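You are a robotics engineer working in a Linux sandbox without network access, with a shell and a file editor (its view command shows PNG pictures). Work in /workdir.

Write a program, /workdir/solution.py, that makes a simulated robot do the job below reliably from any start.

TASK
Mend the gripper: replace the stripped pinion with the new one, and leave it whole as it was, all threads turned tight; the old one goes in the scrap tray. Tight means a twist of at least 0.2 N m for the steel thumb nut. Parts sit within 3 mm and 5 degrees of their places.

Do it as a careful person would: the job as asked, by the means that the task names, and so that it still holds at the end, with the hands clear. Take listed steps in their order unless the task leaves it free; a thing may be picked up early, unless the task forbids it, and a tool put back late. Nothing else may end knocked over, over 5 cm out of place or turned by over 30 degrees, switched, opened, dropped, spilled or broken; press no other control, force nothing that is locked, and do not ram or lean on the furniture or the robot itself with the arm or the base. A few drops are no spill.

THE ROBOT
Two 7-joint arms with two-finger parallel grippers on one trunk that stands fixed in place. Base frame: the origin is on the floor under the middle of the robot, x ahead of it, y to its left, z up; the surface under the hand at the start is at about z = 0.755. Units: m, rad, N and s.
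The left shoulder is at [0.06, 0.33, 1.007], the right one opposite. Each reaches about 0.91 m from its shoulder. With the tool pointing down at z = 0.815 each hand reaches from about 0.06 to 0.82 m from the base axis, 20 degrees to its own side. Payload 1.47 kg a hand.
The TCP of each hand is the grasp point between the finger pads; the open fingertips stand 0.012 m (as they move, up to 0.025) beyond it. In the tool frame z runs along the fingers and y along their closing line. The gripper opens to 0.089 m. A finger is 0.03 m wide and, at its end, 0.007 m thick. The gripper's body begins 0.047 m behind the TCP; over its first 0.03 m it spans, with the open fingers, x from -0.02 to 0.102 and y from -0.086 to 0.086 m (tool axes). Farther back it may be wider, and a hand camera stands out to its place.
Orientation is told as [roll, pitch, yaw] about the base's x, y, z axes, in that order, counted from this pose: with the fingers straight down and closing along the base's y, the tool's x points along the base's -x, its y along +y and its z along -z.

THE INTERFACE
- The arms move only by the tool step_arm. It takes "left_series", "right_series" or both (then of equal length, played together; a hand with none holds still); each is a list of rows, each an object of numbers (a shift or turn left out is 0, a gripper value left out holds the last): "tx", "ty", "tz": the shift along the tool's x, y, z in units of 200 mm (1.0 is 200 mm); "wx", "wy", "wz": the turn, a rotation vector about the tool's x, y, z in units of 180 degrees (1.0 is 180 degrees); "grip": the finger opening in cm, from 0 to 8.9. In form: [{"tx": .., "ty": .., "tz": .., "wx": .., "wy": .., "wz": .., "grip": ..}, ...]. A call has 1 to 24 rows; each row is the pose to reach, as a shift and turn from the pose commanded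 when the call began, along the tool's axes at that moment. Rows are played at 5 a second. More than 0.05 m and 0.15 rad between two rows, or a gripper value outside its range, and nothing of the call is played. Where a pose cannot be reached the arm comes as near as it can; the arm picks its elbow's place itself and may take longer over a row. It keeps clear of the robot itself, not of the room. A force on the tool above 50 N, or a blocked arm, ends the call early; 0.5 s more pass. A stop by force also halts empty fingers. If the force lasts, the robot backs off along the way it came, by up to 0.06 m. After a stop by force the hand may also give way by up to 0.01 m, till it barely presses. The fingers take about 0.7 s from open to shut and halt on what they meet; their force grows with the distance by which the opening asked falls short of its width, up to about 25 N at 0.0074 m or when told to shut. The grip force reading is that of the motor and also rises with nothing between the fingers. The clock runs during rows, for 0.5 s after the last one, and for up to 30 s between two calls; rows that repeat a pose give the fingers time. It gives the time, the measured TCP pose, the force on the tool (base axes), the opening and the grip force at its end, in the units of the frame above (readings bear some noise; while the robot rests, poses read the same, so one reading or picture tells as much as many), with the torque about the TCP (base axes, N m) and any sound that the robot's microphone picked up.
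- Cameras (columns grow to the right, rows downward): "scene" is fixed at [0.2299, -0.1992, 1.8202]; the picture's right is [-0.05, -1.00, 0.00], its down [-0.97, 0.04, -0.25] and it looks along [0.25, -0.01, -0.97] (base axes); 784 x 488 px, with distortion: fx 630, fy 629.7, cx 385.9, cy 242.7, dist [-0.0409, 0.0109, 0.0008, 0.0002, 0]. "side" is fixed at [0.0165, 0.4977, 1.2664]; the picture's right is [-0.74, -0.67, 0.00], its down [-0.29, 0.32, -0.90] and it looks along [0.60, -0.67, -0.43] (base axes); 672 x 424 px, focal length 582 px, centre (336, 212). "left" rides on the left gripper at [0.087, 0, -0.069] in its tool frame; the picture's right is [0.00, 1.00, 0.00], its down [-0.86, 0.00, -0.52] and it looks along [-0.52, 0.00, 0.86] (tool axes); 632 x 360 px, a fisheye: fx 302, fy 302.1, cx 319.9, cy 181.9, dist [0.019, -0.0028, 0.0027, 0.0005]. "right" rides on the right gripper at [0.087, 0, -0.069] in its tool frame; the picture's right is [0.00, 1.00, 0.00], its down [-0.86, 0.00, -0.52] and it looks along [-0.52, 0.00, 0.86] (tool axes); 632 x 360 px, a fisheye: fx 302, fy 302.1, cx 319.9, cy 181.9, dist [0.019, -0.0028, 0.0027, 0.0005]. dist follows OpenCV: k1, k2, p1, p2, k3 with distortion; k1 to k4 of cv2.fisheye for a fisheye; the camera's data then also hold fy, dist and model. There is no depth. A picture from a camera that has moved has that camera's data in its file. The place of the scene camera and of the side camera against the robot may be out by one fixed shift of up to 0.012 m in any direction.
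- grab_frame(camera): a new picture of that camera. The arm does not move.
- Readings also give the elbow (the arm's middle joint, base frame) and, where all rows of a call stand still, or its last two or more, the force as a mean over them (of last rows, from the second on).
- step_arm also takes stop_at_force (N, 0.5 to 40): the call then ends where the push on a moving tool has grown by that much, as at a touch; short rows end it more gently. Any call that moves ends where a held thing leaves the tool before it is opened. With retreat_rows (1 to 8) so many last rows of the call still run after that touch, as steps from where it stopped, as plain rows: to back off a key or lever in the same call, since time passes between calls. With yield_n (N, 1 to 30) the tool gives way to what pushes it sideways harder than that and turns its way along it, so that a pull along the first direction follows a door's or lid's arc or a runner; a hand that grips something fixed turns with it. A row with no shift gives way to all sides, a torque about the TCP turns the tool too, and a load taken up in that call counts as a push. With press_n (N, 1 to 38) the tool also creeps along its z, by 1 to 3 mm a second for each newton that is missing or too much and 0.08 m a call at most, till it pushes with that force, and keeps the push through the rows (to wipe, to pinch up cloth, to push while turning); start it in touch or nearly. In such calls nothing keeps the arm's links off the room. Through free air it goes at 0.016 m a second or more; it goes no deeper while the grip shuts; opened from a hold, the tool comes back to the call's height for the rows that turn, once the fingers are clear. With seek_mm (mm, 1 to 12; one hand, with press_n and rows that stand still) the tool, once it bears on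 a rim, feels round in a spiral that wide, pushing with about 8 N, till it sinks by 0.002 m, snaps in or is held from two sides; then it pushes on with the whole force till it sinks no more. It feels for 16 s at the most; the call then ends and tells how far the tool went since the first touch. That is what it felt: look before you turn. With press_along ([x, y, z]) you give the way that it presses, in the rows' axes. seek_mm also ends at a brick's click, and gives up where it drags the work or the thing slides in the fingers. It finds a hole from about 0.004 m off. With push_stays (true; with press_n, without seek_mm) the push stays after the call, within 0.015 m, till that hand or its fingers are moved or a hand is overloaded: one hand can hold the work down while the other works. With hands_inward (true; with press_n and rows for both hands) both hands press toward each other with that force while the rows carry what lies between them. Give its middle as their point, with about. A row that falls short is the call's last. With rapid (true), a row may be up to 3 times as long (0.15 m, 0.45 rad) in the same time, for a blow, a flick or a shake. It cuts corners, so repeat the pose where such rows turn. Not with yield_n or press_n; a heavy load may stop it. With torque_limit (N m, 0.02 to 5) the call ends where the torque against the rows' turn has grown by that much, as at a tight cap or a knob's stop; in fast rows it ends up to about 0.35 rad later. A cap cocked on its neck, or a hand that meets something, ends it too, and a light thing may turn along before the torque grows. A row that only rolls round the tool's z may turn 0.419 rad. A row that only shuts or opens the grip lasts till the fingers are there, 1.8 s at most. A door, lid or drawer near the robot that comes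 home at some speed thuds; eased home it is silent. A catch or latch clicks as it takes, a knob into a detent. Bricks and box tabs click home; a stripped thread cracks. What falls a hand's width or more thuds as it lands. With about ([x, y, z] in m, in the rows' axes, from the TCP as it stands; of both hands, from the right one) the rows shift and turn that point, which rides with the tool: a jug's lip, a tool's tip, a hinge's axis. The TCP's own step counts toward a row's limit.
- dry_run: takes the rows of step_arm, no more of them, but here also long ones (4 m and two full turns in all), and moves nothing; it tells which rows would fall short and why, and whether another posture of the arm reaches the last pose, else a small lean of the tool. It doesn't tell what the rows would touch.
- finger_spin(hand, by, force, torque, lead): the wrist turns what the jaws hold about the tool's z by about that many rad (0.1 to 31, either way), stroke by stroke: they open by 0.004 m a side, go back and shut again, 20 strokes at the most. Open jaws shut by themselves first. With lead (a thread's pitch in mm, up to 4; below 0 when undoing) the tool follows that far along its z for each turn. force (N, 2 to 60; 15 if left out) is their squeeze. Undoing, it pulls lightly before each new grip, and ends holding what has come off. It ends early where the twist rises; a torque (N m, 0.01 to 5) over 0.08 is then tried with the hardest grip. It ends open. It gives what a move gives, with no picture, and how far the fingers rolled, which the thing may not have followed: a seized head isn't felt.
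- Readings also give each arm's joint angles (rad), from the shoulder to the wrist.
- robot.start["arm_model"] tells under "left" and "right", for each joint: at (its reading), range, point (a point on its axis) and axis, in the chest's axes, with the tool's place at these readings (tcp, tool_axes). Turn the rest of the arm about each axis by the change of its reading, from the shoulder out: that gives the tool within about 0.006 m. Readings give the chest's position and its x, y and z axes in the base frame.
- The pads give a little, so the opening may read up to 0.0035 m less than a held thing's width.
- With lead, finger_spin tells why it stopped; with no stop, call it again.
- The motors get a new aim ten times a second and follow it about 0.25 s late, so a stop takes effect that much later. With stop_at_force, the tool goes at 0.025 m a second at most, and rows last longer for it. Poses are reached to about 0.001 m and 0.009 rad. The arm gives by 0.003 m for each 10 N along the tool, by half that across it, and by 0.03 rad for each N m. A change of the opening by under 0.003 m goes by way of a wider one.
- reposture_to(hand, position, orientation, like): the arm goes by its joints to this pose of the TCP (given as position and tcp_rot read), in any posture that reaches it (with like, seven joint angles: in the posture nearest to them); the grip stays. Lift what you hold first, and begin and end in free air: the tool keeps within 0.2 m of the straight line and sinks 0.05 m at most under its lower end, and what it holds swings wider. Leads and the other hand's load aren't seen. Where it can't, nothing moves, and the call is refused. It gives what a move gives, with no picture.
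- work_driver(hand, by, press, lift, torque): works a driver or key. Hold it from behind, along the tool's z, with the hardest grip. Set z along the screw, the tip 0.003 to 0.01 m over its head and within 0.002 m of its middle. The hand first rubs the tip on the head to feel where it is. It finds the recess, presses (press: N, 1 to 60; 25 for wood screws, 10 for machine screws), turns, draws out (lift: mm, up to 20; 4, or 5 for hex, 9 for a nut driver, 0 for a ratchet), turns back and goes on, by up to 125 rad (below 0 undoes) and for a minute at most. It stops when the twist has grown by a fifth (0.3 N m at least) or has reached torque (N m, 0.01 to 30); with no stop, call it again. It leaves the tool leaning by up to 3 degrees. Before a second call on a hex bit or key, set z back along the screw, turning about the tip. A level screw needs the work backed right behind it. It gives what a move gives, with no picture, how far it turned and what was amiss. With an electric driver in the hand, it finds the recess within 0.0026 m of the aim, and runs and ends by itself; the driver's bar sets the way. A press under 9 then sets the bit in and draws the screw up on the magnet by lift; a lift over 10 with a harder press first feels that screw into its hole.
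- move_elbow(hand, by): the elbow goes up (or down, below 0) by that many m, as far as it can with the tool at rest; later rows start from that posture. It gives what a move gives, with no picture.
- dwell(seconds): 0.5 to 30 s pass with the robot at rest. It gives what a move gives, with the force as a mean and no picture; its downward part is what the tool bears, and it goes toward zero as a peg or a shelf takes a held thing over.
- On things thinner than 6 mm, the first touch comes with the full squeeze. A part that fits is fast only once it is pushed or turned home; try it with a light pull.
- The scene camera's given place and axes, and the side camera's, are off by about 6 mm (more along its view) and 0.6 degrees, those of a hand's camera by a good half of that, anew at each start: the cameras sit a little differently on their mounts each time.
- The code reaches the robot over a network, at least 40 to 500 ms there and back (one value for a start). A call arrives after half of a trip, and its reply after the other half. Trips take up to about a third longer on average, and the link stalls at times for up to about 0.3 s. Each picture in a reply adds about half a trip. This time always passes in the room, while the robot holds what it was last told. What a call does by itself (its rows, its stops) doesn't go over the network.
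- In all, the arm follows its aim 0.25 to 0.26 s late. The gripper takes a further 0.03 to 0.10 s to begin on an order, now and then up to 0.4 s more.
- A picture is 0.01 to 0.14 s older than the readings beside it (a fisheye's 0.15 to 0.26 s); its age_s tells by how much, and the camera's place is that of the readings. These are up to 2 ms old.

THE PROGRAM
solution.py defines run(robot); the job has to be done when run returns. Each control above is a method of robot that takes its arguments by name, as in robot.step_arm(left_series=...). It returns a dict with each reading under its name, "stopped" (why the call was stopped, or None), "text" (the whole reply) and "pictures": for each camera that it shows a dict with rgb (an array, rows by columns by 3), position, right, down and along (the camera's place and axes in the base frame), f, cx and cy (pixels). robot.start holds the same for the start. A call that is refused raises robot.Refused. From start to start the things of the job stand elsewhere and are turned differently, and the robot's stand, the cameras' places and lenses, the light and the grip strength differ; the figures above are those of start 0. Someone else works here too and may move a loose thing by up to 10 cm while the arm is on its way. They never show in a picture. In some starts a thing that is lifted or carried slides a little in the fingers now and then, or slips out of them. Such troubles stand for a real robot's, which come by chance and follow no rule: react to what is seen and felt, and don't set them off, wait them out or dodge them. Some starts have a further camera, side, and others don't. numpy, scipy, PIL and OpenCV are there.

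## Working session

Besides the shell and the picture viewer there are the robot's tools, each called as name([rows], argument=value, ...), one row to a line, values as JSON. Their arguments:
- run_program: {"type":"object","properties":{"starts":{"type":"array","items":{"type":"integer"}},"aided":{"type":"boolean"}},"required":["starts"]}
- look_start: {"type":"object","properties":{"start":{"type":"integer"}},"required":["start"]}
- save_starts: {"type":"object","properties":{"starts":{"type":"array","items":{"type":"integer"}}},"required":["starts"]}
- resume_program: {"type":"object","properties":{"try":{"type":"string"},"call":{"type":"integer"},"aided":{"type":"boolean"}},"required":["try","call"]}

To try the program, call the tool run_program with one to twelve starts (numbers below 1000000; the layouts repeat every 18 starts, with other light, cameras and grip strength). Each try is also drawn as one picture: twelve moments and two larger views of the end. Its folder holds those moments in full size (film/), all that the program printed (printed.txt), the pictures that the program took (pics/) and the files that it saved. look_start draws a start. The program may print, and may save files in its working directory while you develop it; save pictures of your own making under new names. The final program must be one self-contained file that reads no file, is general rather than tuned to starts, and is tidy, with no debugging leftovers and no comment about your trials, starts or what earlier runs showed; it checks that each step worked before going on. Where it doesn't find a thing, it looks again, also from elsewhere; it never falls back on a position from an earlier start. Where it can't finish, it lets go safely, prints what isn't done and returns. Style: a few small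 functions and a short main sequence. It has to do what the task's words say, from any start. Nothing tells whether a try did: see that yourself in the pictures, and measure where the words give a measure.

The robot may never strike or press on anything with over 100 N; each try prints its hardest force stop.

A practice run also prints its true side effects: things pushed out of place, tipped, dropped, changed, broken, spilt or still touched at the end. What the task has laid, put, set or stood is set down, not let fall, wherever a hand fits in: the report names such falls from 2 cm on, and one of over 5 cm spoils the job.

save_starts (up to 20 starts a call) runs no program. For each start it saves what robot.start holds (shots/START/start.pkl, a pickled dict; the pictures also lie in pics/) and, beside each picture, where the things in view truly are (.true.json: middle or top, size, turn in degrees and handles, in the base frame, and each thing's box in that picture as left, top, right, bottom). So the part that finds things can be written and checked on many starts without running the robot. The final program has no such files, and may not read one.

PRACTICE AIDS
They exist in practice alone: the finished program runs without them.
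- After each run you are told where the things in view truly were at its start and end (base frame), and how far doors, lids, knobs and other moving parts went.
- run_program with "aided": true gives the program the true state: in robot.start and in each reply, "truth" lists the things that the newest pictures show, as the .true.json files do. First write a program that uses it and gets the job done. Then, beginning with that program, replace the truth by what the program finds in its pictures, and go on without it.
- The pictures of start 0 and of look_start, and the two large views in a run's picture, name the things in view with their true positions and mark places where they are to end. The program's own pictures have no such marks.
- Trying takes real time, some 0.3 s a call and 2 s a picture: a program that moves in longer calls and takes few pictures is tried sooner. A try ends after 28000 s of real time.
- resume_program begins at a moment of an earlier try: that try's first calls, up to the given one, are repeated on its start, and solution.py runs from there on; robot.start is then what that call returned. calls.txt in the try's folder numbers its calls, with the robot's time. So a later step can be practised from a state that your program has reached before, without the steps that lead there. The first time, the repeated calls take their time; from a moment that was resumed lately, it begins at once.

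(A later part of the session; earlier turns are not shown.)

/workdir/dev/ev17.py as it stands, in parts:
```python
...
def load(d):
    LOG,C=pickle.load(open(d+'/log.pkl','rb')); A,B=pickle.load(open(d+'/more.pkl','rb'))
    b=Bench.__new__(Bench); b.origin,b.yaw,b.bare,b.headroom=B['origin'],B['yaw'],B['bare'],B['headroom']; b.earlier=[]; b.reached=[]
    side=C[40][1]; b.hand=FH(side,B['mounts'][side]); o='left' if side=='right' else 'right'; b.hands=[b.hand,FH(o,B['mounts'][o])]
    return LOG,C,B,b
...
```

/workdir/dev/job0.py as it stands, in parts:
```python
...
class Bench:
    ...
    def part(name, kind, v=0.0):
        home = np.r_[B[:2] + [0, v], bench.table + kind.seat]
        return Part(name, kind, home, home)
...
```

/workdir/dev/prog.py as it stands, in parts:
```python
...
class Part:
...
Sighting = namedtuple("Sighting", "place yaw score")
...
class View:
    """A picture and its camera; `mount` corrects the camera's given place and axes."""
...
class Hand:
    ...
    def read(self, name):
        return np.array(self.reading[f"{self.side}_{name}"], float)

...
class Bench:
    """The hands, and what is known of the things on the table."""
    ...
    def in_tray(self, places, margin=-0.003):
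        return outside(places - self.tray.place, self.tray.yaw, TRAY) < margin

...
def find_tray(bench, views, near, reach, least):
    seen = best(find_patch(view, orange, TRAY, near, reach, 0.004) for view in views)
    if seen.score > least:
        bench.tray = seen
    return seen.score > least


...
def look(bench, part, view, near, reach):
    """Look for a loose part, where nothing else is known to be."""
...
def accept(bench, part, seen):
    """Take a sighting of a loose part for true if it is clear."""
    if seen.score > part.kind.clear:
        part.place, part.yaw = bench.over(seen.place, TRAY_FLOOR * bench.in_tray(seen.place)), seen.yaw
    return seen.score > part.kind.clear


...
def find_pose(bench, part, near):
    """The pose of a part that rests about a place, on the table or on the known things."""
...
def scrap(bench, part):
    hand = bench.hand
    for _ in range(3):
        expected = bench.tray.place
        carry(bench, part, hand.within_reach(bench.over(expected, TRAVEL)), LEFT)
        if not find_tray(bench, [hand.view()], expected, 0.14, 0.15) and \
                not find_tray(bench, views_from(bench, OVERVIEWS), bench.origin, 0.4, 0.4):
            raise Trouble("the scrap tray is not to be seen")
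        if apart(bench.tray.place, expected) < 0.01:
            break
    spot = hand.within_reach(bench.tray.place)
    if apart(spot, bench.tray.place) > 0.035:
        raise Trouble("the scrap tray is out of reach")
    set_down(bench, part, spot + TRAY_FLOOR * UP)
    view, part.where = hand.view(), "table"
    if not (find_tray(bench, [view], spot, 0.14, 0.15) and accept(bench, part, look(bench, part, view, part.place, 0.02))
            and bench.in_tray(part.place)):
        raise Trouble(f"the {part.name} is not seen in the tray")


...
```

```bash
cd /workdir; python3 - <<'E'
s=open('dev/prog.py').read()
a='''    if not (find_tray(bench, [view], spot, 0.14, 0.15) and accept(bench, part, look(bench, part, view, part.place, 0.02))
            and bench.in_tray(part.place)):
'''
b='''    if not (find_tray(bench, [view], spot, 0.14, 0.15)
            and accept(bench, part, look(bench, part, view, part.place, 0.02)) and bench.in_tray(part.place)):
'''
assert s.count(a)==1
open('dev/prog.py','w').write(s.replace(a,b))
E
awk 'length>120' dev/prog.py; cat dev/ev17.py | head -60; ls runs | tail -25
```

```text
"""offline: change maps of a drop3 run"""
import sys,pickle,glob,re,numpy as np,cv2
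sys.path.insert(0,'/workdir/dev')
import prog as P
from prog import *
TRUE = {'left nut': 'steel thumb nut', 'right nut': 'steel thumb nut', 'bridge': 'bearing bridge', 'sleeve': 'bronze sleeve', 'new pinion': 'pinion', 'stripped pinion': 'stripped pinion'}
KIND={'left nut':NUT,'right nut':NUT,'bridge':BRIDGE,'sleeve':SLEEVE,'new pinion':PINION,'stripped pinion':PINION}
class FH:
    def __init__(s,side,mount): s.side=side; s.mount=mount; s.shoulder=np.array([.06,.33 if side=='left' else -.33,1.007])
    azimuth=Hand.azimuth; headings=Hand.headings; within_reach=Hand.within_reach; reaches=Hand.reaches
def load(d):
    LOG,C=pickle.load(open(d+'/log.pkl','rb')); A,B=pickle.load(open(d+'/more.pkl','rb'))
    b=Bench.__new__(Bench); b.origin,b.yaw,b.bare,b.headroom=B['origin'],B['yaw'],B['bare'],B['headroom']; b.earlier=[]; b.reached=[]
    side=C[40][1]; b.hand=FH(side,B['mounts'][side]); o='left' if side=='right' else 'right'; b.hands=[b.hand,FH(o,B['mounts'][o])]
    return LOG,C,B,b
def setstate(b,snap):
    name,n,parts,tray,part,truth=snap
    b.tray=Sighting(*tray); b.parts=[Part(nm,KIND[nm],b.at(0,{'left nut':STUD,'right nut':-STUD}.get(nm,0),KIND[nm].seat),pl,yaw,wh) for nm,wh,pl,yaw in parts]
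def cases(d):
    LOG,C,B,b=load(d); S=B['snaps']; last=None
    for i,snap in enumerate(S):
        if snap[0]!='edge_maps': continue
        setstate(b,snap); n=snap[1]
        ischange=i+1<len(S) and S[i+1][0]=='changes' and S[i+1][1]==n
        pics=LOG[n-8:n] if i else [l for l in LOG[:n] if l['tag']=='survey'][:8]
        views=[View(p,b.hand.mount) for p in pics]
        if not ischange: b.earlier.append(edge_maps(b,views)); continue
        true=[np.array(l[1:4]) for l in snap[5] if l[0]==TRUE[snap[4]]]
        others=[p for p in b.parts if p.name!=snap[4] and p.kind is KIND[snap[4]] and TRUE[p.name]==TRUE[snap[4]]]
        true=[t for t in true if all(apart(t,p.place)>.008 for p in others)]
        key=(snap[4],tuple(np.round(true[0],2)) if true else None)
        if key==last: continue
        last=key
        yield b,views,snap[4],true[0] if true else None,pics[0]['call']
if __name__=='__main__':
    for d in sorted(glob.glob(f'/workdir/runs/{sys.argv[1]}*')):
        for b,views,name,true,call in cases(d):
            P.views_from=lambda *a: views
            ch=changes(b)
            print(d[-8:],call,name,None if true is None else np.round(true-b.origin,3).tolist(),[(np.round(c.place-b.origin,2)[:2].tolist(),round(float(c.score),2),'*' if true is not None and apart(c.place,true)<(.07 if name=='bridge' else .022) else '') for c in ch])
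034_start109
034_start110
034_start111
034_start112
034_start113
034_start114
034_start115
034_start116
034_start117
034_start118
034_start119
035_start13
035_start6
036_start0
036_start1
036_start10
036_start11
036_start12
036_start14
036_start16
036_start2
036_start3
036_start5
036_start6
036_start7
```

```bash
cd /workdir; cat > dev/same.py <<'E'
"""offline: old and new find_pose give the same"""
import sys; sys.path.insert(0,'/workdir/dev')
import ev17, prog as P, prog_036 as Q, numpy as np, pickle
LOG,C,B,b=ev17.load('/workdir/runs/036_start7')
for M in (P,Q):
    bb=M.Bench.__new__(M.Bench); bb.__dict__.update(b.__dict__)
    snap=B['snaps'][1]; bb.tray=M.Sighting(*snap[3])
    K={'left nut':M.NUT,'right nut':M.NUT,'bridge':M.BRIDGE,'sleeve':M.SLEEVE,'new pinion':M.PINION,'stripped pinion':M.PINION}
    bb.parts=[M.Part(n,K[n],pl,pl,y,w) for n,w,pl,y in snap[2]]
    for k in (1,5):
        M.views_round=lambda *a:[M.View(l,b.hand.mount) for l in LOG[100:103]]
        print(M.find_pose(bb,bb.parts[k],np.array([.4232,-.0154,.755])))
E
python3 dev/same.py; cp dev/prog.py dev/prog_037.py; cp dev/prog.py solution.py
```

```text
Pose(centre=array([0.4372, 0.0051, 0.7761]), axis=array([2.22044605e-16, 1.00000000e+00, 2.22044605e-16]), yaw=np.float64(1.5707963267948966), score=np.float64(0.4850847758443366))
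Pose(centre=array([ 4.407e-01, -4.000e-04,  7.732e-01]), axis=array([2.22044605e-16, 1.00000000e+00, 2.22044605e-16]), yaw=np.float64(1.5707963267948966), score=np.float64(0.2734183053492238))
Pose(centre=array([0.4372, 0.0051, 0.7761]), axis=array([2.22044605e-16, 1.00000000e+00, 2.22044605e-16]), yaw=np.float64(1.5707963267948966), score=np.float64(0.4850847758443366))
Pose(centre=array([ 4.407e-01, -4.000e-04,  7.732e-01]), axis=array([2.22044605e-16, 1.00000000e+00, 2.22044605e-16]), yaw=np.float64(1.5707963267948966), score=np.float64(0.2734183053492238))
```

run_program(starts=[120,121,122,123,124,125,126,127,128,129,130,131])

```text
start 120: the program ran to its end; ended at 734 s after 383 calls; force stops 0; side effects: none; picture: runs/037_start120/film.png
truly, at the start (base frame, m): pinion middle [0.503, -0.347, 0.767], turned -11.0 degrees; bronze sleeve middle [0.57, -0.07, 0.845], turned -90.0 degrees; bearing bridge middle [0.57, -0.07, 0.857], turned -90.0 degrees; steel thumb nut middle [0.57, -0.018, 0.869], turned -90.0 degrees; steel thumb nut middle [0.57, -0.122, 0.869], turned -90.0 degrees; stripped pinion middle [0.57, -0.07, 0.827], turned -90.0 degrees; scrap top [0.53, 0.14, 0.759], turned -90.0 degrees; scrap tray middle [0.53, 0.14, 0.769], turned -90.0 degrees; gripper leaflet middle [0.703, -0.386, 0.888], turned -91.0 degrees
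truly, at the end (base frame, m): pinion middle [0.57, -0.07, 0.827], turned -1.0 degrees; bronze sleeve middle [0.57, -0.07, 0.845], turned -90.0 degrees; bearing bridge middle [0.57, -0.069, 0.857], turned -90.0 degrees; steel thumb nut middle [0.57, -0.018, 0.869], turned 56.0 degrees; steel thumb nut middle [0.57, -0.122, 0.869], turned 93.0 degrees; stripped pinion middle [0.53, 0.141, 0.771], turned -90.0 degrees; scrap top [0.53, 0.14, 0.759], turned -90.0 degrees; scrap tray middle [0.53, 0.14, 0.769], turned -90.0 degrees; gripper leaflet middle [0.703, -0.386, 0.888], turned -91.0 degrees
All steps are done.

start 121: the program ran to its end; ended at 1296 s after 558 calls; force stops 0; side effects: gr scrap was pushed out of place; picture: runs/037_start121/film.png
truly, at the start (base frame, m): pinion middle [0.514, -0.265, 0.767], turned 176.0 degrees; bronze sleeve middle [0.62, -0.12, 0.845], turned -90.0 degrees; bearing bridge middle [0.62, -0.12, 0.857], turned -90.0 degrees; steel thumb nut middle [0.62, -0.068, 0.869], turned -90.0 degrees; steel thumb nut middle [0.62, -0.172, 0.869], turned -90.0 degrees; stripped pinion middle [0.62, -0.12, 0.827], turned -90.0 degrees; scrap top [0.58, 0.09, 0.759], turned -90.0 degrees; scrap tray middle [0.58, 0.09, 0.769], turned -90.0 degrees
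truly, at the end (base frame, m): pinion middle [0.62, -0.12, 0.827], turned -178.0 degrees; bronze sleeve middle [0.62, -0.12, 0.845], turned -90.0 degrees; bearing bridge middle [0.62, -0.12, 0.857], turned -90.0 degrees; steel thumb nut middle [0.555, -0.328, 0.762], turned 155.0 degrees; steel thumb nut middle [0.512, -0.163, 0.762], turned 120.0 degrees; stripped pinion middle [0.513, 0.166, 0.771], turned -89.0 degrees; scrap top [0.513, 0.163, 0.759], turned -90.0 degrees; scrap tray middle [0.513, 0.163, 0.769], turned -90.0 degrees
Starting afresh, as the right hand was stopped in row 7 (right hand): the held thing left the tool; the commanded pose is now the measured one.
Starting afresh, as the fingers cannot get at the right nut.
Starting afresh, as the fingers cannot get at the right nut.
Starting afresh, as the fingers cannot get at the right nut.
Starting afresh, as the fingers cannot get at the right nut.
Starting afresh, as the fingers missed the right nut.
Starting afresh, as the fingers cannot get at the right nut.
Starting afresh, as the fingers met something at the right nut.
Stopped, as the right nut could not be moved. Not done: fit the right nut, fit the left nut.

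start 122: the program ran to its end; ended at 679 s after 385 calls; force stops 0; side effects: none; picture: runs/037_start122/film.png
truly, at the start (base frame, m): pinion middle [0.365, -0.259, 0.767], turned -143.0 degrees; bronze sleeve middle [0.47, -0.07, 0.845], turned -90.0 degrees; bearing bridge middle [0.47, -0.07, 0.857], turned -90.0 degrees; steel thumb nut middle [0.47, -0.018, 0.869], turned -90.0 degrees; steel thumb nut middle [0.47, -0.122, 0.869], turned -90.0 degrees; stripped pinion middle [0.47, -0.07, 0.827], turned -90.0 degrees; scrap top [0.47, 0.073, 0.759], turned 178.0 degrees; scrap tray middle [0.47, 0.073, 0.769], turned 178.0 degrees; gripper leaflet middle [0.571, -0.381, 0.888], turned -92.0 degrees
truly, at the end (base frame, m): pinion middle [0.47, -0.07, 0.827], turned -178.0 degrees; bronze sleeve middle [0.47, -0.07, 0.845], turned -90.0 degrees; bearing bridge middle [0.47, -0.07, 0.857], turned -90.0 degrees; steel thumb nut middle [0.47, -0.018, 0.869], turned 145.0 degrees; steel thumb nut middle [0.47, -0.122, 0.869], turned 164.0 degrees; stripped pinion middle [0.47, 0.077, 0.771], turned -90.0 degrees; scrap top [0.47, 0.073, 0.759], turned 178.0 degrees; scrap tray middle [0.47, 0.073, 0.769], turned 178.0 degrees; gripper leaflet middle [0.571, -0.381, 0.888], turned -92.0 degrees
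All steps are done.

start 123: the program ran to its end; ended at 787 s after 474 calls; force stops 0; side effects: none; picture: runs/037_start123/film.png
truly, at the start (base frame, m): pinion middle [0.419, -0.088, 0.767], turned -120.0 degrees; bronze sleeve middle [0.52, 0.08, 0.845], turned -90.0 degrees; bearing bridge middle [0.52, 0.08, 0.857], turned -90.0 degrees; steel thumb nut middle [0.52, 0.132, 0.869], turned -90.0 degrees; steel thumb nut middle [0.52, 0.028, 0.869], turned -90.0 degrees; stripped pinion middle [0.52, 0.08, 0.827], turned -90.0 degrees; scrap top [0.48, 0.29, 0.759], turned -90.0 degrees; gripper leaflet middle [0.669, -0.225, 0.888], turned -90.0 degrees; scrap tray middle [0.48, 0.29, 0.769], turned -90.0 degrees
truly, at the end (base frame, m): pinion middle [0.52, 0.08, 0.827], turned -88.0 degrees; bronze sleeve middle [0.52, 0.08, 0.845], turned -90.0 degrees; bearing bridge middle [0.52, 0.08, 0.857], turned -90.0 degrees; steel thumb nut middle [0.52, 0.132, 0.869], turned 118.0 degrees; steel thumb nut middle [0.52, 0.028, 0.869], turned 1.0 degrees; stripped pinion middle [0.481, 0.29, 0.771], turned -84.0 degrees; scrap top [0.48, 0.29, 0.759], turned -90.0 degrees; scrap tray middle [0.48, 0.29, 0.769], turned -90.0 degrees; gripper leaflet middle [0.669, -0.225, 0.888], turned -90.0 degrees
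Starting afresh, as the left hand was stopped in row 11 (left hand): the held thing left the tool; the commanded pose is now the measured one.
All steps are done.

start 124: the program ran to its end; ended at 733 s after 438 calls; force stops 0; side effects: none; picture: runs/037_start124/film.png
truly, at the start (base frame, m): pinion middle [0.503, -0.114, 0.767], turned -97.0 degrees; bronze sleeve middle [0.52, 0.03, 0.845], turned -90.0 degrees; bearing bridge middle [0.52, 0.03, 0.857], turned -90.0 degrees; steel thumb nut middle [0.52, 0.082, 0.869], turned -90.0 degrees; steel thumb nut middle [0.52, -0.022, 0.869], turned -90.0 degrees; stripped pinion middle [0.52, 0.03, 0.827], turned -90.0 degrees; scrap top [0.48, 0.24, 0.759], turned -90.0 degrees; scrap tray middle [0.48, 0.24, 0.769], turned -90.0 degrees; gripper leaflet middle [0.669, -0.275, 0.888], turned -90.0 degrees
truly, at the end (base frame, m): pinion middle [0.52, 0.03, 0.827], turned 179.0 degrees; bronze sleeve middle [0.52, 0.03, 0.845], turned -90.0 degrees; bearing bridge middle [0.52, 0.031, 0.857], turned -90.0 degrees; steel thumb nut middle [0.52, 0.082, 0.869], turned -6.0 degrees; steel thumb nut middle [0.52, -0.022, 0.869], turned 24.0 degrees; stripped pinion middle [0.48, 0.24, 0.771], turned -90.0 degrees; scrap top [0.48, 0.24, 0.759], turned -90.0 degrees; scrap tray middle [0.48, 0.24, 0.769], turned -90.0 degrees; gripper leaflet middle [0.669, -0.275, 0.888], turned -90.0 degrees
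All steps are done.

start 125: the program ran to its end; ended at 1037 s after 451 calls; force stops 0; side effects: gr nut1 on the floor; picture: runs/037_start125/film.png
truly, at the start (base frame, m): pinion middle [0.478, -0.314, 0.767], turned -96.0 degrees; bronze sleeve middle [0.62, -0.07, 0.845], turned -90.0 degrees; bearing bridge middle [0.62, -0.07, 0.857], turned -90.0 degrees; steel thumb nut middle [0.62, -0.018, 0.869], turned -90.0 degrees; steel thumb nut middle [0.62, -0.122, 0.869], turned -90.0 degrees; stripped pinion middle [0.62, -0.07, 0.827], turned -90.0 degrees; scrap top [0.58, 0.14, 0.759], turned -90.0 degrees; scrap tray middle [0.58, 0.14, 0.769], turned -90.0 degrees
truly, at the end (base frame, m): pinion middle [0.478, -0.314, 0.767], turned -96.0 degrees; bronze sleeve middle [0.62, -0.07, 0.845], turned -90.0 degrees; bearing bridge middle [0.62, -0.07, 0.857], turned -90.0 degrees; steel thumb nut middle [0.575, -0.267, 0.762], turned 45.0 degrees; steel thumb nut middle [0.971, -2.597, 0.013], turned 84.0 degrees; stripped pinion middle [0.62, -0.07, 0.827], turned -90.0 degrees; scrap top [0.58, 0.14, 0.759], turned -90.0 degrees; scrap tray middle [0.58, 0.14, 0.769], turned -90.0 degrees; milk jug middle [0.985, 0.17, 0.79], turned 100.0 degrees; teaspoon middle [0.995, 0.04, 0.747], turned 8.0 degrees; gripper leaflet middle [0.773, -0.38, 0.888], turned -94.0 degrees
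Starting afresh, as the right hand was stopped in row 9 (right hand): the held thing left the tool; the commanded pose is now the measured one.
Starting afresh, as the fingers missed the right nut.
Starting afresh, as the fingers do not bear on the right nut.
Starting afresh, as the fingers missed the right nut.
Starting afresh, as the fingers cannot get at the right nut.
Starting afresh, as the fingers cannot get at the right nut.
Starting afresh, as the fingers missed the right nut.
Starting afresh, as the fingers do not bear on the right nut.
Stopped, as the right nut could not be moved. Not done: lay_aside the right nut, lay_aside the bridge, lay_aside the sleeve, scrap the stripped pinion, fit the new pinion, fit the sleeve, fit the bridge, fit the right nut, fit the left nut.

start 126: the program ran to its end; ended at 738 s after 398 calls; force stops 0; side effects: none; picture: runs/037_start126/film.png
truly, at the start (base frame, m): pinion middle [0.458, -0.209, 0.767], turned 110.0 degrees; bronze sleeve middle [0.62, -0.12, 0.845], turned -90.0 degrees; bearing bridge middle [0.62, -0.12, 0.857], turned -90.0 degrees; steel thumb nut middle [0.62, -0.068, 0.869], turned -90.0 degrees; steel thumb nut middle [0.62, -0.172, 0.869], turned -90.0 degrees; stripped pinion middle [0.62, -0.12, 0.827], turned -90.0 degrees; scrap top [0.58, 0.09, 0.759], turned -90.0 degrees; scrap tray middle [0.58, 0.09, 0.769], turned -90.0 degrees
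truly, at the end (base frame, m): pinion middle [0.62, -0.12, 0.827], turned 89.0 degrees; bronze sleeve middle [0.62, -0.12, 0.845], turned -90.0 degrees; bearing bridge middle [0.62, -0.12, 0.857], turned -90.0 degrees; steel thumb nut middle [0.62, -0.068, 0.869], turned 146.0 degrees; steel thumb nut middle [0.62, -0.172, 0.869], turned 149.0 degrees; stripped pinion middle [0.579, 0.091, 0.771], turned -90.0 degrees; scrap top [0.58, 0.09, 0.759], turned -90.0 degrees; scrap tray middle [0.58, 0.09, 0.769], turned -90.0 degrees; gripper leaflet middle [0.766, -0.435, 0.888], turned -93.0 degrees
All steps are done.

start 127: the program ran to its end; ended at 837 s after 431 calls; force stops 0; side effects: none; picture: runs/037_start127/film.png
truly, at the start (base frame, m): pinion middle [0.56, -0.319, 0.767], turned -78.0 degrees; bronze sleeve middle [0.57, -0.07, 0.845], turned -90.0 degrees; bearing bridge middle [0.57, -0.07, 0.857], turned -90.0 degrees; steel thumb nut middle [0.57, -0.018, 0.869], turned -90.0 degrees; steel thumb nut middle [0.57, -0.122, 0.869], turned -90.0 degrees; stripped pinion middle [0.57, -0.07, 0.827], turned -90.0 degrees; scrap top [0.546, 0.073, 0.763], turned -8.0 degrees; scrap tray middle [0.546, 0.074, 0.773], turned -8.0 degrees
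truly, at the end (base frame, m): pinion middle [0.57, -0.07, 0.827], turned -90.0 degrees; bronze sleeve middle [0.57, -0.07, 0.845], turned -91.0 degrees; bearing bridge middle [0.57, -0.07, 0.857], turned -90.0 degrees; steel thumb nut middle [0.57, -0.018, 0.869], turned 56.0 degrees; steel thumb nut middle [0.57, -0.122, 0.869], turned 94.0 degrees; stripped pinion middle [0.547, 0.073, 0.775], turned -90.0 degrees; scrap top [0.546, 0.073, 0.763], turned -8.0 degrees; scrap tray middle [0.546, 0.074, 0.773], turned -8.0 degrees; gripper leaflet middle [0.731, -0.365, 0.888], turned -89.0 degrees
Starting afresh, as the sleeve is not held as it should be.
All steps are done.

start 128: the program ran to its end; ended at 912 s after 490 calls; force stops 0; side effects: none; picture: runs/037_start128/film.png
truly, at the start (base frame, m): pinion middle [0.506, -0.244, 0.767], turned 65.0 degrees; bronze sleeve middle [0.62, -0.02, 0.845], turned -90.0 degrees; bearing bridge middle [0.62, -0.02, 0.857], turned -90.0 degrees; steel thumb nut middle [0.62, 0.032, 0.869], turned -90.0 degrees; steel thumb nut middle [0.62, -0.072, 0.869], turned -90.0 degrees; stripped pinion middle [0.62, -0.02, 0.827], turned -90.0 degrees; scrap top [0.608, 0.127, 0.763], turned 78.0 degrees; scrap tray middle [0.608, 0.128, 0.773], turned 78.0 degrees
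truly, at the end (base frame, m): pinion middle [0.62, -0.02, 0.827], turned -179.0 degrees; bronze sleeve middle [0.62, -0.02, 0.845], turned -90.0 degrees; bearing bridge middle [0.62, -0.02, 0.857], turned -90.0 degrees; steel thumb nut middle [0.62, 0.032, 0.869], turned 6.0 degrees; steel thumb nut middle [0.62, -0.072, 0.869], turned 69.0 degrees; stripped pinion middle [0.609, 0.126, 0.775], turned -90.0 degrees; scrap top [0.608, 0.127, 0.763], turned 78.0 degrees; scrap tray middle [0.608, 0.128, 0.773], turned 78.0 degrees; gripper leaflet middle [0.742, -0.324, 0.888], turned -96.0 degrees
Starting afresh, as the new pinion is no longer there.
All steps are done.

start 129: the program ran to its end; ended at 789 s after 447 calls; force stops 0; side effects: none; picture: runs/037_start129/film.png
truly, at the start (base frame, m): pinion middle [0.477, -0.061, 0.767], turned -10.0 degrees; bronze sleeve middle [0.52, 0.08, 0.845], turned -90.0 degrees; bearing bridge middle [0.52, 0.08, 0.857], turned -90.0 degrees; steel thumb nut middle [0.52, 0.132, 0.869], turned -90.0 degrees; steel thumb nut middle [0.52, 0.028, 0.869], turned -90.0 degrees; stripped pinion middle [0.52, 0.08, 0.827], turned -90.0 degrees; scrap top [0.48, 0.29, 0.759], turned -90.0 degrees; scrap tray middle [0.48, 0.29, 0.769], turned -90.0 degrees; gripper leaflet middle [0.658, -0.223, 0.888], turned -87.0 degrees
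truly, at the end (base frame, m): pinion middle [0.52, 0.08, 0.827], turned -91.0 degrees; bronze sleeve middle [0.52, 0.08, 0.845], turned -90.0 degrees; bearing bridge middle [0.52, 0.08, 0.857], turned -90.0 degrees; steel thumb nut middle [0.52, 0.132, 0.869], turned 116.0 degrees; steel thumb nut middle [0.52, 0.028, 0.869], turned -22.0 degrees; stripped pinion middle [0.48, 0.291, 0.771], turned -90.0 degrees; scrap top [0.481, 0.29, 0.759], turned -90.0 degrees; scrap tray middle [0.481, 0.29, 0.769], turned -90.0 degrees; gripper leaflet middle [0.658, -0.223, 0.888], turned -87.0 degrees
All steps are done.

start 130: the program ran to its end; ended at 848 s after 485 calls; force stops 0; side effects: none; picture: runs/037_start130/film.png
truly, at the start (base frame, m): pinion middle [0.464, -0.298, 0.767], turned 81.0 degrees; bearing bridge middle [0.57, -0.07, 0.857], turned -90.0 degrees; steel thumb nut middle [0.57, -0.018, 0.869], turned -90.0 degrees; steel thumb nut middle [0.57, -0.122, 0.869], turned -90.0 degrees; stripped pinion middle [0.57, -0.07, 0.827], turned -90.0 degrees; scrap top [0.53, 0.14, 0.759], turned -90.0 degrees; scrap tray middle [0.53, 0.14, 0.769], turned -90.0 degrees; gripper leaflet middle [0.66, -0.377, 0.888], turned -90.0 degrees
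truly, at the end (base frame, m): pinion middle [0.57, -0.07, 0.827], turned 90.0 degrees; bearing bridge middle [0.571, -0.07, 0.857], turned -90.0 degrees; steel thumb nut middle [0.57, -0.018, 0.869], turned 57.0 degrees; steel thumb nut middle [0.57, -0.122, 0.869], turned 87.0 degrees; stripped pinion middle [0.53, 0.141, 0.771], turned -90.0 degrees; scrap top [0.53, 0.14, 0.759], turned -90.0 degrees; scrap tray middle [0.53, 0.14, 0.769], turned -90.0 degrees; gripper leaflet middle [0.66, -0.377, 0.888], turned -90.0 degrees
Starting afresh, as the right hand was stopped in row 10 (right hand): the held thing left the tool; the commanded pose is now the measured one.
All steps are done.

start 131: the program ran to its end; ended at 936 s after 463 calls; force stops 0; side effects: none; picture: runs/037_start131/film.png
truly, at the start (base frame, m): pinion middle [0.51, 0.238, 0.771], turned -94.0 degrees; bearing bridge middle [0.42, 0.23, 0.857], turned -90.0 degrees; steel thumb nut middle [0.42, 0.282, 0.869], turned -90.0 degrees; steel thumb nut middle [0.42, 0.178, 0.869], turned -90.0 degrees; stripped pinion middle [0.42, 0.23, 0.827], turned -90.0 degrees; scrap top [0.38, 0.44, 0.759], turned -90.0 degrees; gripper leaflet middle [0.501, -0.081, 0.888], turned -87.0 degrees; scrap tray middle [0.38, 0.44, 0.769], turned -90.0 degrees
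truly, at the end (base frame, m): pinion middle [0.42, 0.23, 0.827], turned -178.0 degrees; bearing bridge middle [0.42, 0.23, 0.857], turned -90.0 degrees; steel thumb nut middle [0.42, 0.282, 0.869], turned 115.0 degrees; steel thumb nut middle [0.42, 0.178, 0.869], turned 2.0 degrees; stripped pinion middle [0.381, 0.441, 0.771], turned -90.0 degrees; scrap top [0.381, 0.44, 0.759], turned -90.0 degrees; scrap tray middle [0.381, 0.44, 0.769], turned -90.0 degrees; gripper leaflet middle [0.501, -0.081, 0.888], turned -87.0 degrees
All steps are done.
```

```bash
cd /workdir; ls runs/037_start121 runs/037_start121/pics | head -30; ls runs/037_start121/pics | wc -l; grep -n -i "stopped\|heard" runs/037_start121/calls.txt | cut -c1-220 | head -40; sed -n 1,5p runs/037_start121/calls.txt | cut -c1-300
```

```text
runs/037_start121:
calls.txt
film
film.png
pics
printed.txt
solution.py

runs/037_start121/pics:
000_left.json
000_left.png
000_right.json
000_right.png
000_scene.json
000_scene.png
000_side.json
000_side.png
005_right.json
005_right.png
008_right.json
008_right.png
010_right.json
010_right.png
013_right.json
013_right.png
015_right.json
015_right.png
020_right.json
020_right.png
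022_right.json
274
1 5.2 s reposture_to
2 7.7 s reposture_to
3 9.2 s step_arm
4 9.6 s grab_frame
5 11.9 s step_arm
```

View /workdir/runs/037_start121/film.png

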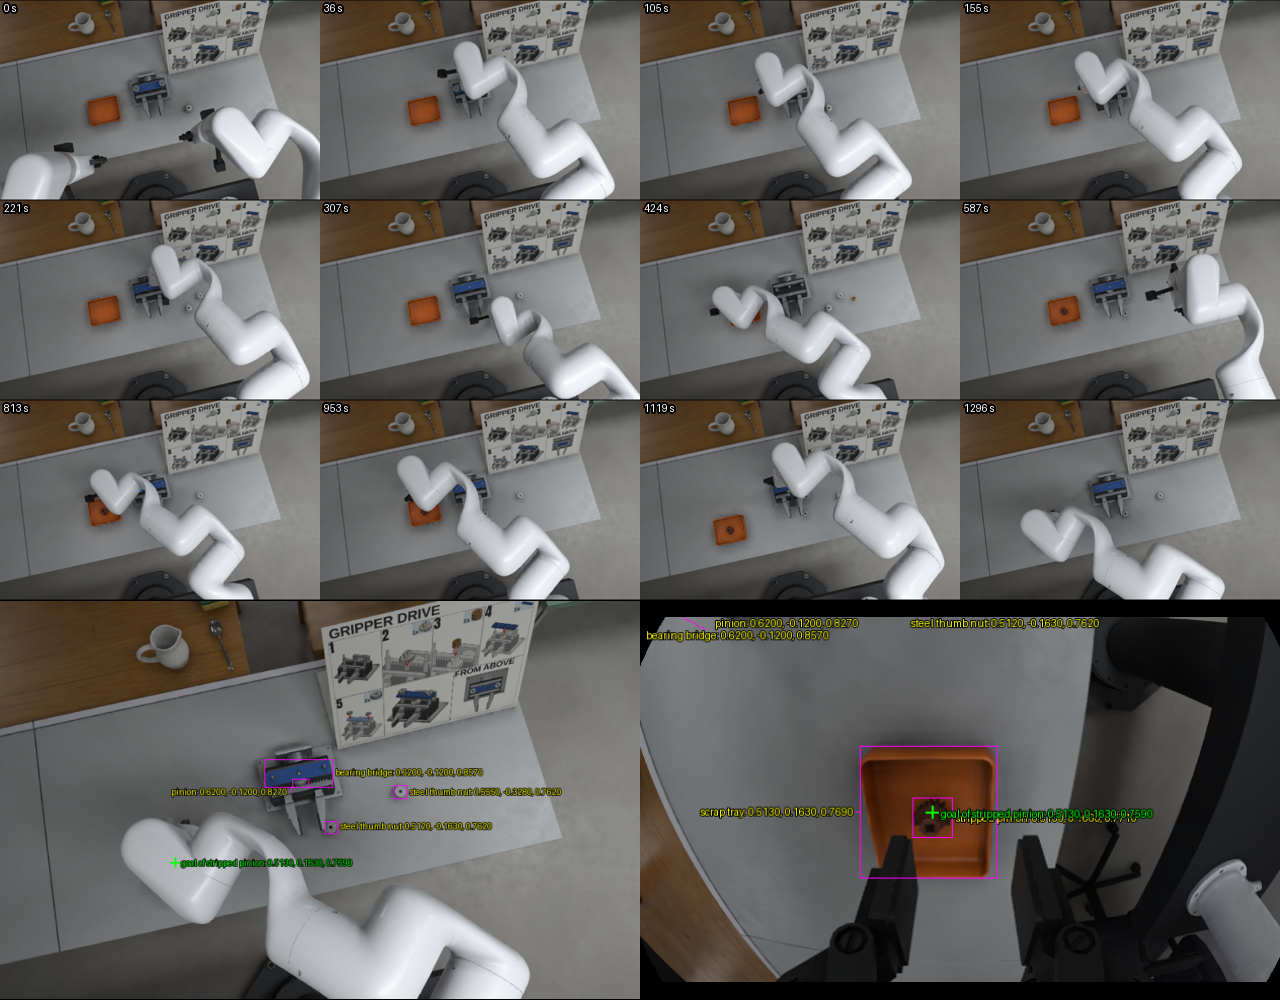

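View /workdir/runs/037_start125/film.png

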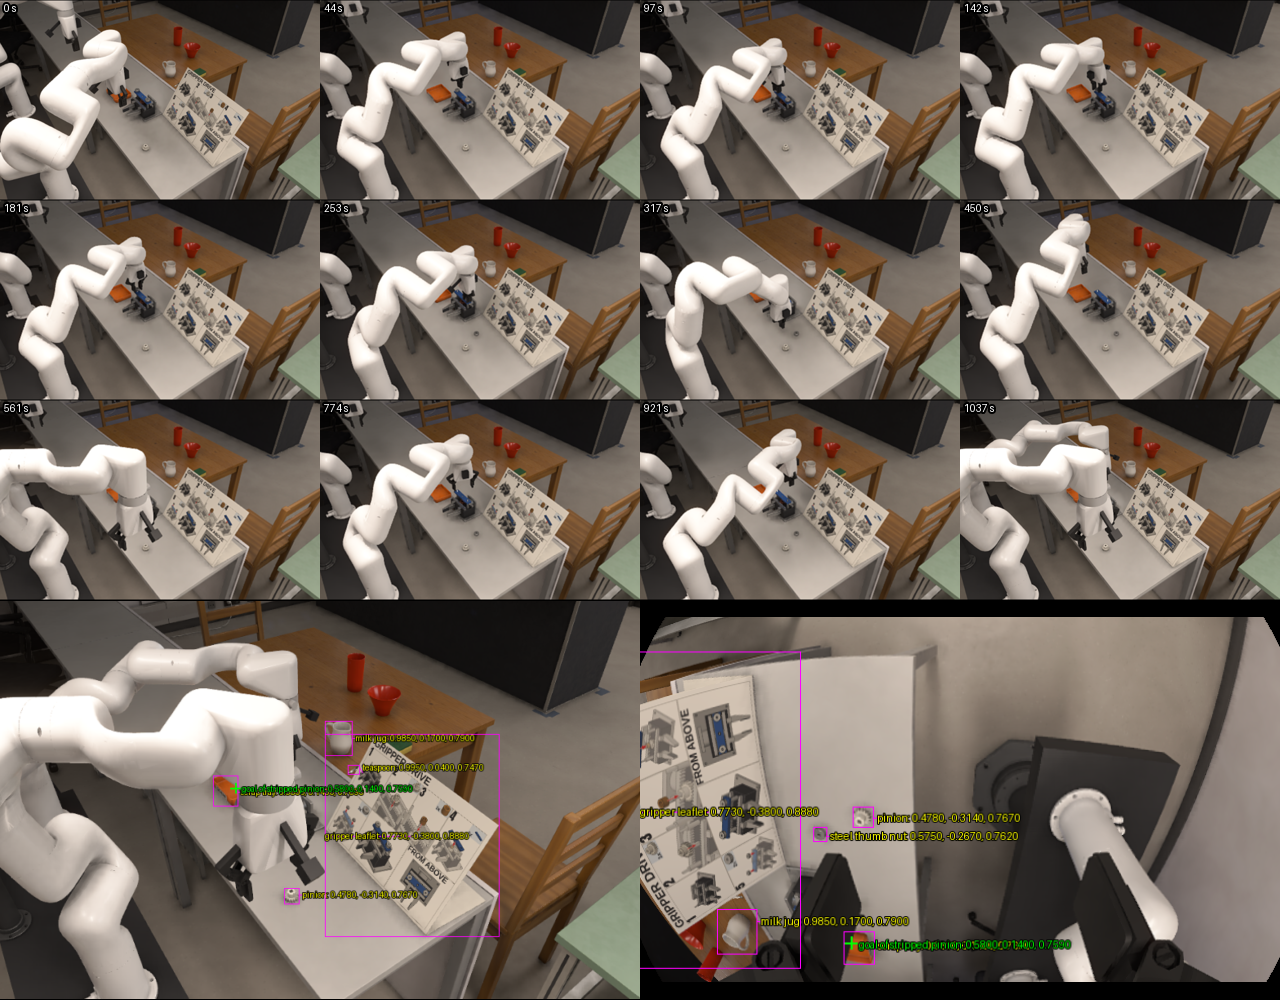

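```bash
cd /workdir; cat runs/037_start121/pics/005_right.json | cut -c1-700; echo; cat > dev/pl.py <<'E'
import sys,glob,json,numpy as np,re
d='/workdir/runs/'+sys.argv[1]; lo=int(sys.argv[2])
T={int(l.split()[0]):l.split()[1] for l in open(d+'/calls.txt')}
for f in sorted(glob.glob(d+'/pics/*.json')):
    n=int(f.split('/')[-1][:3])
    if n<lo: continue
    j=json.load(open(f)); c=j.get('camera',j)
    p=np.array(c['position']); a=np.array(c['along']); r=np.array(c['right']); dn=np.array(c['down'])
    z=-.52*dn+.86*a; x=-.86*dn-.52*a
    tcp=p-.087*x+.069*z
    print(f.split('/')[-1][:-5],T.get(n),np.round(tcp,3).tolist(),round(np.degrees(np.arctan2(x[1],x[0]))),end=' | ')
E
python3 dev/pl.py 037_start121 0
```

```text
{"position": [0.4632, -0.0499, 1.1086], "right": [0.9856, 0.169, -0.0018], "down": [0.1454, -0.8426, 0.5185], "along": [0.0861, -0.5113, -0.8551], "f": 302.0, "cx": 319.9, "cy": 181.9, "fy": 302.1, "dist": [0.019, -0.0028, 0.0027, 0.0005], "model": "fisheye", "age_s": 0.155}

000_left None [0.377, 0.11, 1.14] 180 | 000_right None [0.389, -0.252, 1.066] 180 | 000_scene None [0.348, -0.108, 1.72] -13 | 000_side None [0.162, 0.494, 1.074] 119 | 005_right 11.9 [0.478, -0.136, 1.039] 100 | 008_right 15.2 [0.497, -0.317, 1.039] 90 | 010_right 18.8 [0.479, -0.116, 1.039] 100 | 013_right 29.2 [0.544, 0.108, 1.042] 90 | 015_right 30.7 [0.561, 0.003, 1.004] 180 | 020_right 40.1 [0.619, -0.117, 0.999] 20 | 022_right 45.5 [0.599, -0.118, 0.933] 20 | 025_right 53.4 [0.62, -0.127, 0.933] 75 | 027_right 86.2 [0.621, -0.117, 0.933] 179 | 037_right 107.5 [0.619, -0.069, 0.934] 90 | 087_right 238.1 [0.619, -0.069, 0.896] 90 | 095_right 259.9 [0.618, -0.174, 0.933] 90 | 141_right 359.1 [0.619, -0.173, 0.896] 90 | 149_right 373.0 [0.619, -0.122, 0.933] 90 | 156_right 383.5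 [0.619, -0.121, 0.88] 90 | 164_right 398.9 [0.496, -0.322, 1.04] 90 | 166_right 403.4 [0.478, -0.124, 1.042] 100 | 168_right 407.2 [0.544, 0.109, 1.042] 90 | 170_right 410.0 [0.56, -0.002, 1.006] 180 | 173_right 415.7 [0.618, -0.121, 1.001] 20 | 176_right 421.8 [0.598, -0.121, 0.934] 20 | 178_right 425.6 [0.618, -0.132, 0.934] 75 | 180_right 427.9 [0.62, -0.12, 0.933] 178 | 182_right 431.8 [0.619, -0.121, 0.934] 90 | 191_right 445.2 [0.619, -0.122, 0.866] 90 | 198_right 454.5 [0.618, -0.123, 0.934] 90 | 207_right 477.9 [0.619, -0.122, 0.853] 90 | 210_right 481.7 [0.579, 0.082, 0.845] 90 | 216_right 489.2 [0.58, 0.09, 0.933] 90 | 218_right 491.8 [0.512, -0.266, 0.93] 90 | 221_right 495.7 [0.512, -0.265, 0.835] 90 | 231_right 510.4 [0.512, -0.266, 0.792] 90 | 233_right 516.1 [0.617, -0.122, 0.92] 93 | 244_right 531.9 [0.62, -0.123, 0.927] 90 | 246_right 534.5 [0.534, -0.387, 0.925] 90 | 249_right 540.0 [0.533, -0.385, 0.821] 90 | 262_right 561.4 [0.531, -0.386, 0.781] 90 | 264_right 564.1 [0.621, -0.123, 0.906] 90 | 275_right 580.7 [0.619, -0.122, 0.933] 90 | 277_right 583.8 [0.464, -0.045, 0.932] 90 | 281_right 589.9 [0.464, -0.046, 0.826] 90 | 288_right 604.5 [0.463, -0.046, 0.781] 90 | 290_right 606.6 [0.62, -0.121, 0.91] 90 | 297_right 621.7 [0.619, -0.122, 0.932] 90 | 300_right 625.8 [0.479, -0.203, 0.931] 90 | 303_right 633.9 [0.478, -0.204, 0.827] 90 | 312_right 656.2 [0.479, -0.202, 0.783] 90 | 319_right 680.6 [0.619, -0.174, 0.932] 90 | 322_right 684.6 [0.499, -0.322, 1.038] 90 | 324_right 688.4 [0.477, -0.121, 1.04] 100 | 326_right 706.3 [0.547, 0.109, 1.041] 90 | 328_right 709.2 [0.559, -0.001, 1.005] 180 | 331_right 716.0 [0.618, -0.12, 0.999] 20 | 333_right 722.4 [0.599, -0.121, 0.933] 20 | 335_right 727.3 [0.618, -0.131, 0.933] 75 | 337_right 731.0 [0.619, -0.12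, 0.932] 178 | 341_right 750.5 [0.502, -0.148, 0.932] 20 | 343_right 757.0 [0.503, -0.15, 0.933] 90 | 345_right 759.6 [0.504, -0.15, 0.933] 170 | 348_right 770.6 [0.61, 0.019, 0.933] 20 | 350_right 773.7 [0.611, 0.019, 0.933] 90 | 352_right 777.4 [0.612, 0.019, 0.932] 170 | 356_right 785.0 [0.554, 0.14, 0.932] 20 | 358_right 803.9 [0.554, 0.139, 0.932] 90 | 360_right 806.5 [0.556, 0.14, 0.933] 170 | 364_right 818.5 [0.611, 0.025, 0.933] 20 | 366_right 821.8 [0.613, 0.025, 0.932] 90 | 369_right 828.6 [0.613, 0.025, 0.932] 170 | 382_right 870.9 [0.545, 0.024, 0.927] 20 | 384_right 874.0 [0.545, 0.024, 0.927] 90 | 386_right 877.5 [0.546, 0.025, 0.928] 170 | 399_right 911.3 [0.614, 0.025, 0.927] 20 | 401_right 923.5 [0.613, 0.024, 0.928] 90 | 403_right 929.1 [0.614, 0.025, 0.927] 170 | 416_right 972.8 [0.542, 0.025, 0.927] 20 | 418_right 979.5 [0.542, 0.024, 0.927] 90 | 420_right 985.2 [0.544, 0.025, 0.927] 170 | 435_right 1028.1 [0.614, 0.024, 0.927] 20 | 437_right 1037.5 [0.614, 0.023, 0.927] 90 | 439_right 1040.7 [0.615, 0.025, 0.926] 170 | 445_right 1051.7 [0.613, 0.024, 0.933] 20 | 447_right 1063.0 [0.613, 0.023, 0.933] 90 | 449_right 1070.4 [0.613, 0.024, 0.933] 170 | 453_right 1077.3 [0.613, 0.025, 0.932] 20 | 455_right 1079.8 [0.614, 0.024, 0.933] 90 | 457_right 1083.0 [0.614, 0.024, 0.932] 170 | 462_right 1092.0 [0.613, 0.025, 0.932] 20 | 464_right 1095.0 [0.613, 0.024, 0.932] 90 | 466_right 1098.0 [0.615, 0.024, 0.933] 170 | 476_right 1118.8 [0.54, 0.023, 0.928] 20 | 478_right 1123.0 [0.541, 0.023, 0.927] 90 | 481_right 1129.7 [0.541, 0.024, 0.927] 170 | 493_right 1156.4 [0.545, 0.094, 0.927] 20 | 495_right 1160.0 [0.545, 0.093, 0.927] 90 | 497_right 1163.9 [0.546, 0.093, 0.927] 170 | 513_right 1196.5 [0.617, -0.173, 0.931] 90 | 515_right 1202.4 [0.496, -0.319, 1.038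] 90 | 517_right 1203.9 [0.479, -0.121, 1.038] 100 | 519_right 1206.0 [0.546, 0.109, 1.04] 90 | 521_right 1209.3 [0.559, -0.0, 1.004] 180 | 524_right 1217.6 [0.618, -0.121, 0.999] 20 | 526_right 1221.1 [0.596, -0.122, 0.932] 20 | 528_right 1224.7 [0.617, -0.132, 0.932] 75 | 531_right 1232.8 [0.619, -0.121, 0.932] 178 | 534_right 1239.7 [0.469, 0.106, 0.935] 20 | 536_right 1243.5 [0.471, 0.105, 0.932] 90 | 538_right 1248.2 [0.471, 0.105, 0.931] 170 | 541_right 1255.3 [0.527, 0.168, 0.932] 20 | 543_right 1259.1 [0.527, 0.168, 0.931] 90 | 545_right 1268.9 [0.527, 0.168, 0.932] 170 | 548_right 1275.3 [0.459, 0.188, 0.933] 20 | 550_right 1283.3 [0.461, 0.189, 0.932] 90 | 552_right 1285.9 [0.461, 0.189, 0.932] 170 | 556_right 1292.8 [0.47, 0.105, 0.934] 20 | 558_right 1295.5 [0.471, 0.105, 0.933] 90 | 561_right None [0.473, 0.104, 0.933] 170 | 563_right None [0.502, -0.323, 1.042] 90 | 565_right None [0.481, -0.122, 1.04] 100 | 567_right None [0.546, 0.109, 1.041] 90 | 569_right None [0.561, 0.0, 1.005] 180 | 572_right None [0.62, -0.12, 1.0] 20 | 574_right None [0.6, -0.121, 0.933] 20 | 576_right None [0.62, -0.131, 0.933] 75 | 578_right None [0.622, -0.12, 0.934] 179 | 581_right None [0.473, 0.103, 0.933] 20 | 583_right None [0.474, 0.102, 0.933] 90 | 585_right None [0.474, 0.103, 0.933] 170 | 588_right None [0.527, 0.169, 0.932] 20 | 590_right None [0.527, 0.168, 0.933] 90 | 593_right None [0.527, 0.169, 0.933] 170 | 596_right None [0.507, 0.173, 0.932] 20 | 598_right None [0.505, 0.172, 0.933] 90 | 600_right None [0.506, 0.174, 0.933] 170 | 
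```

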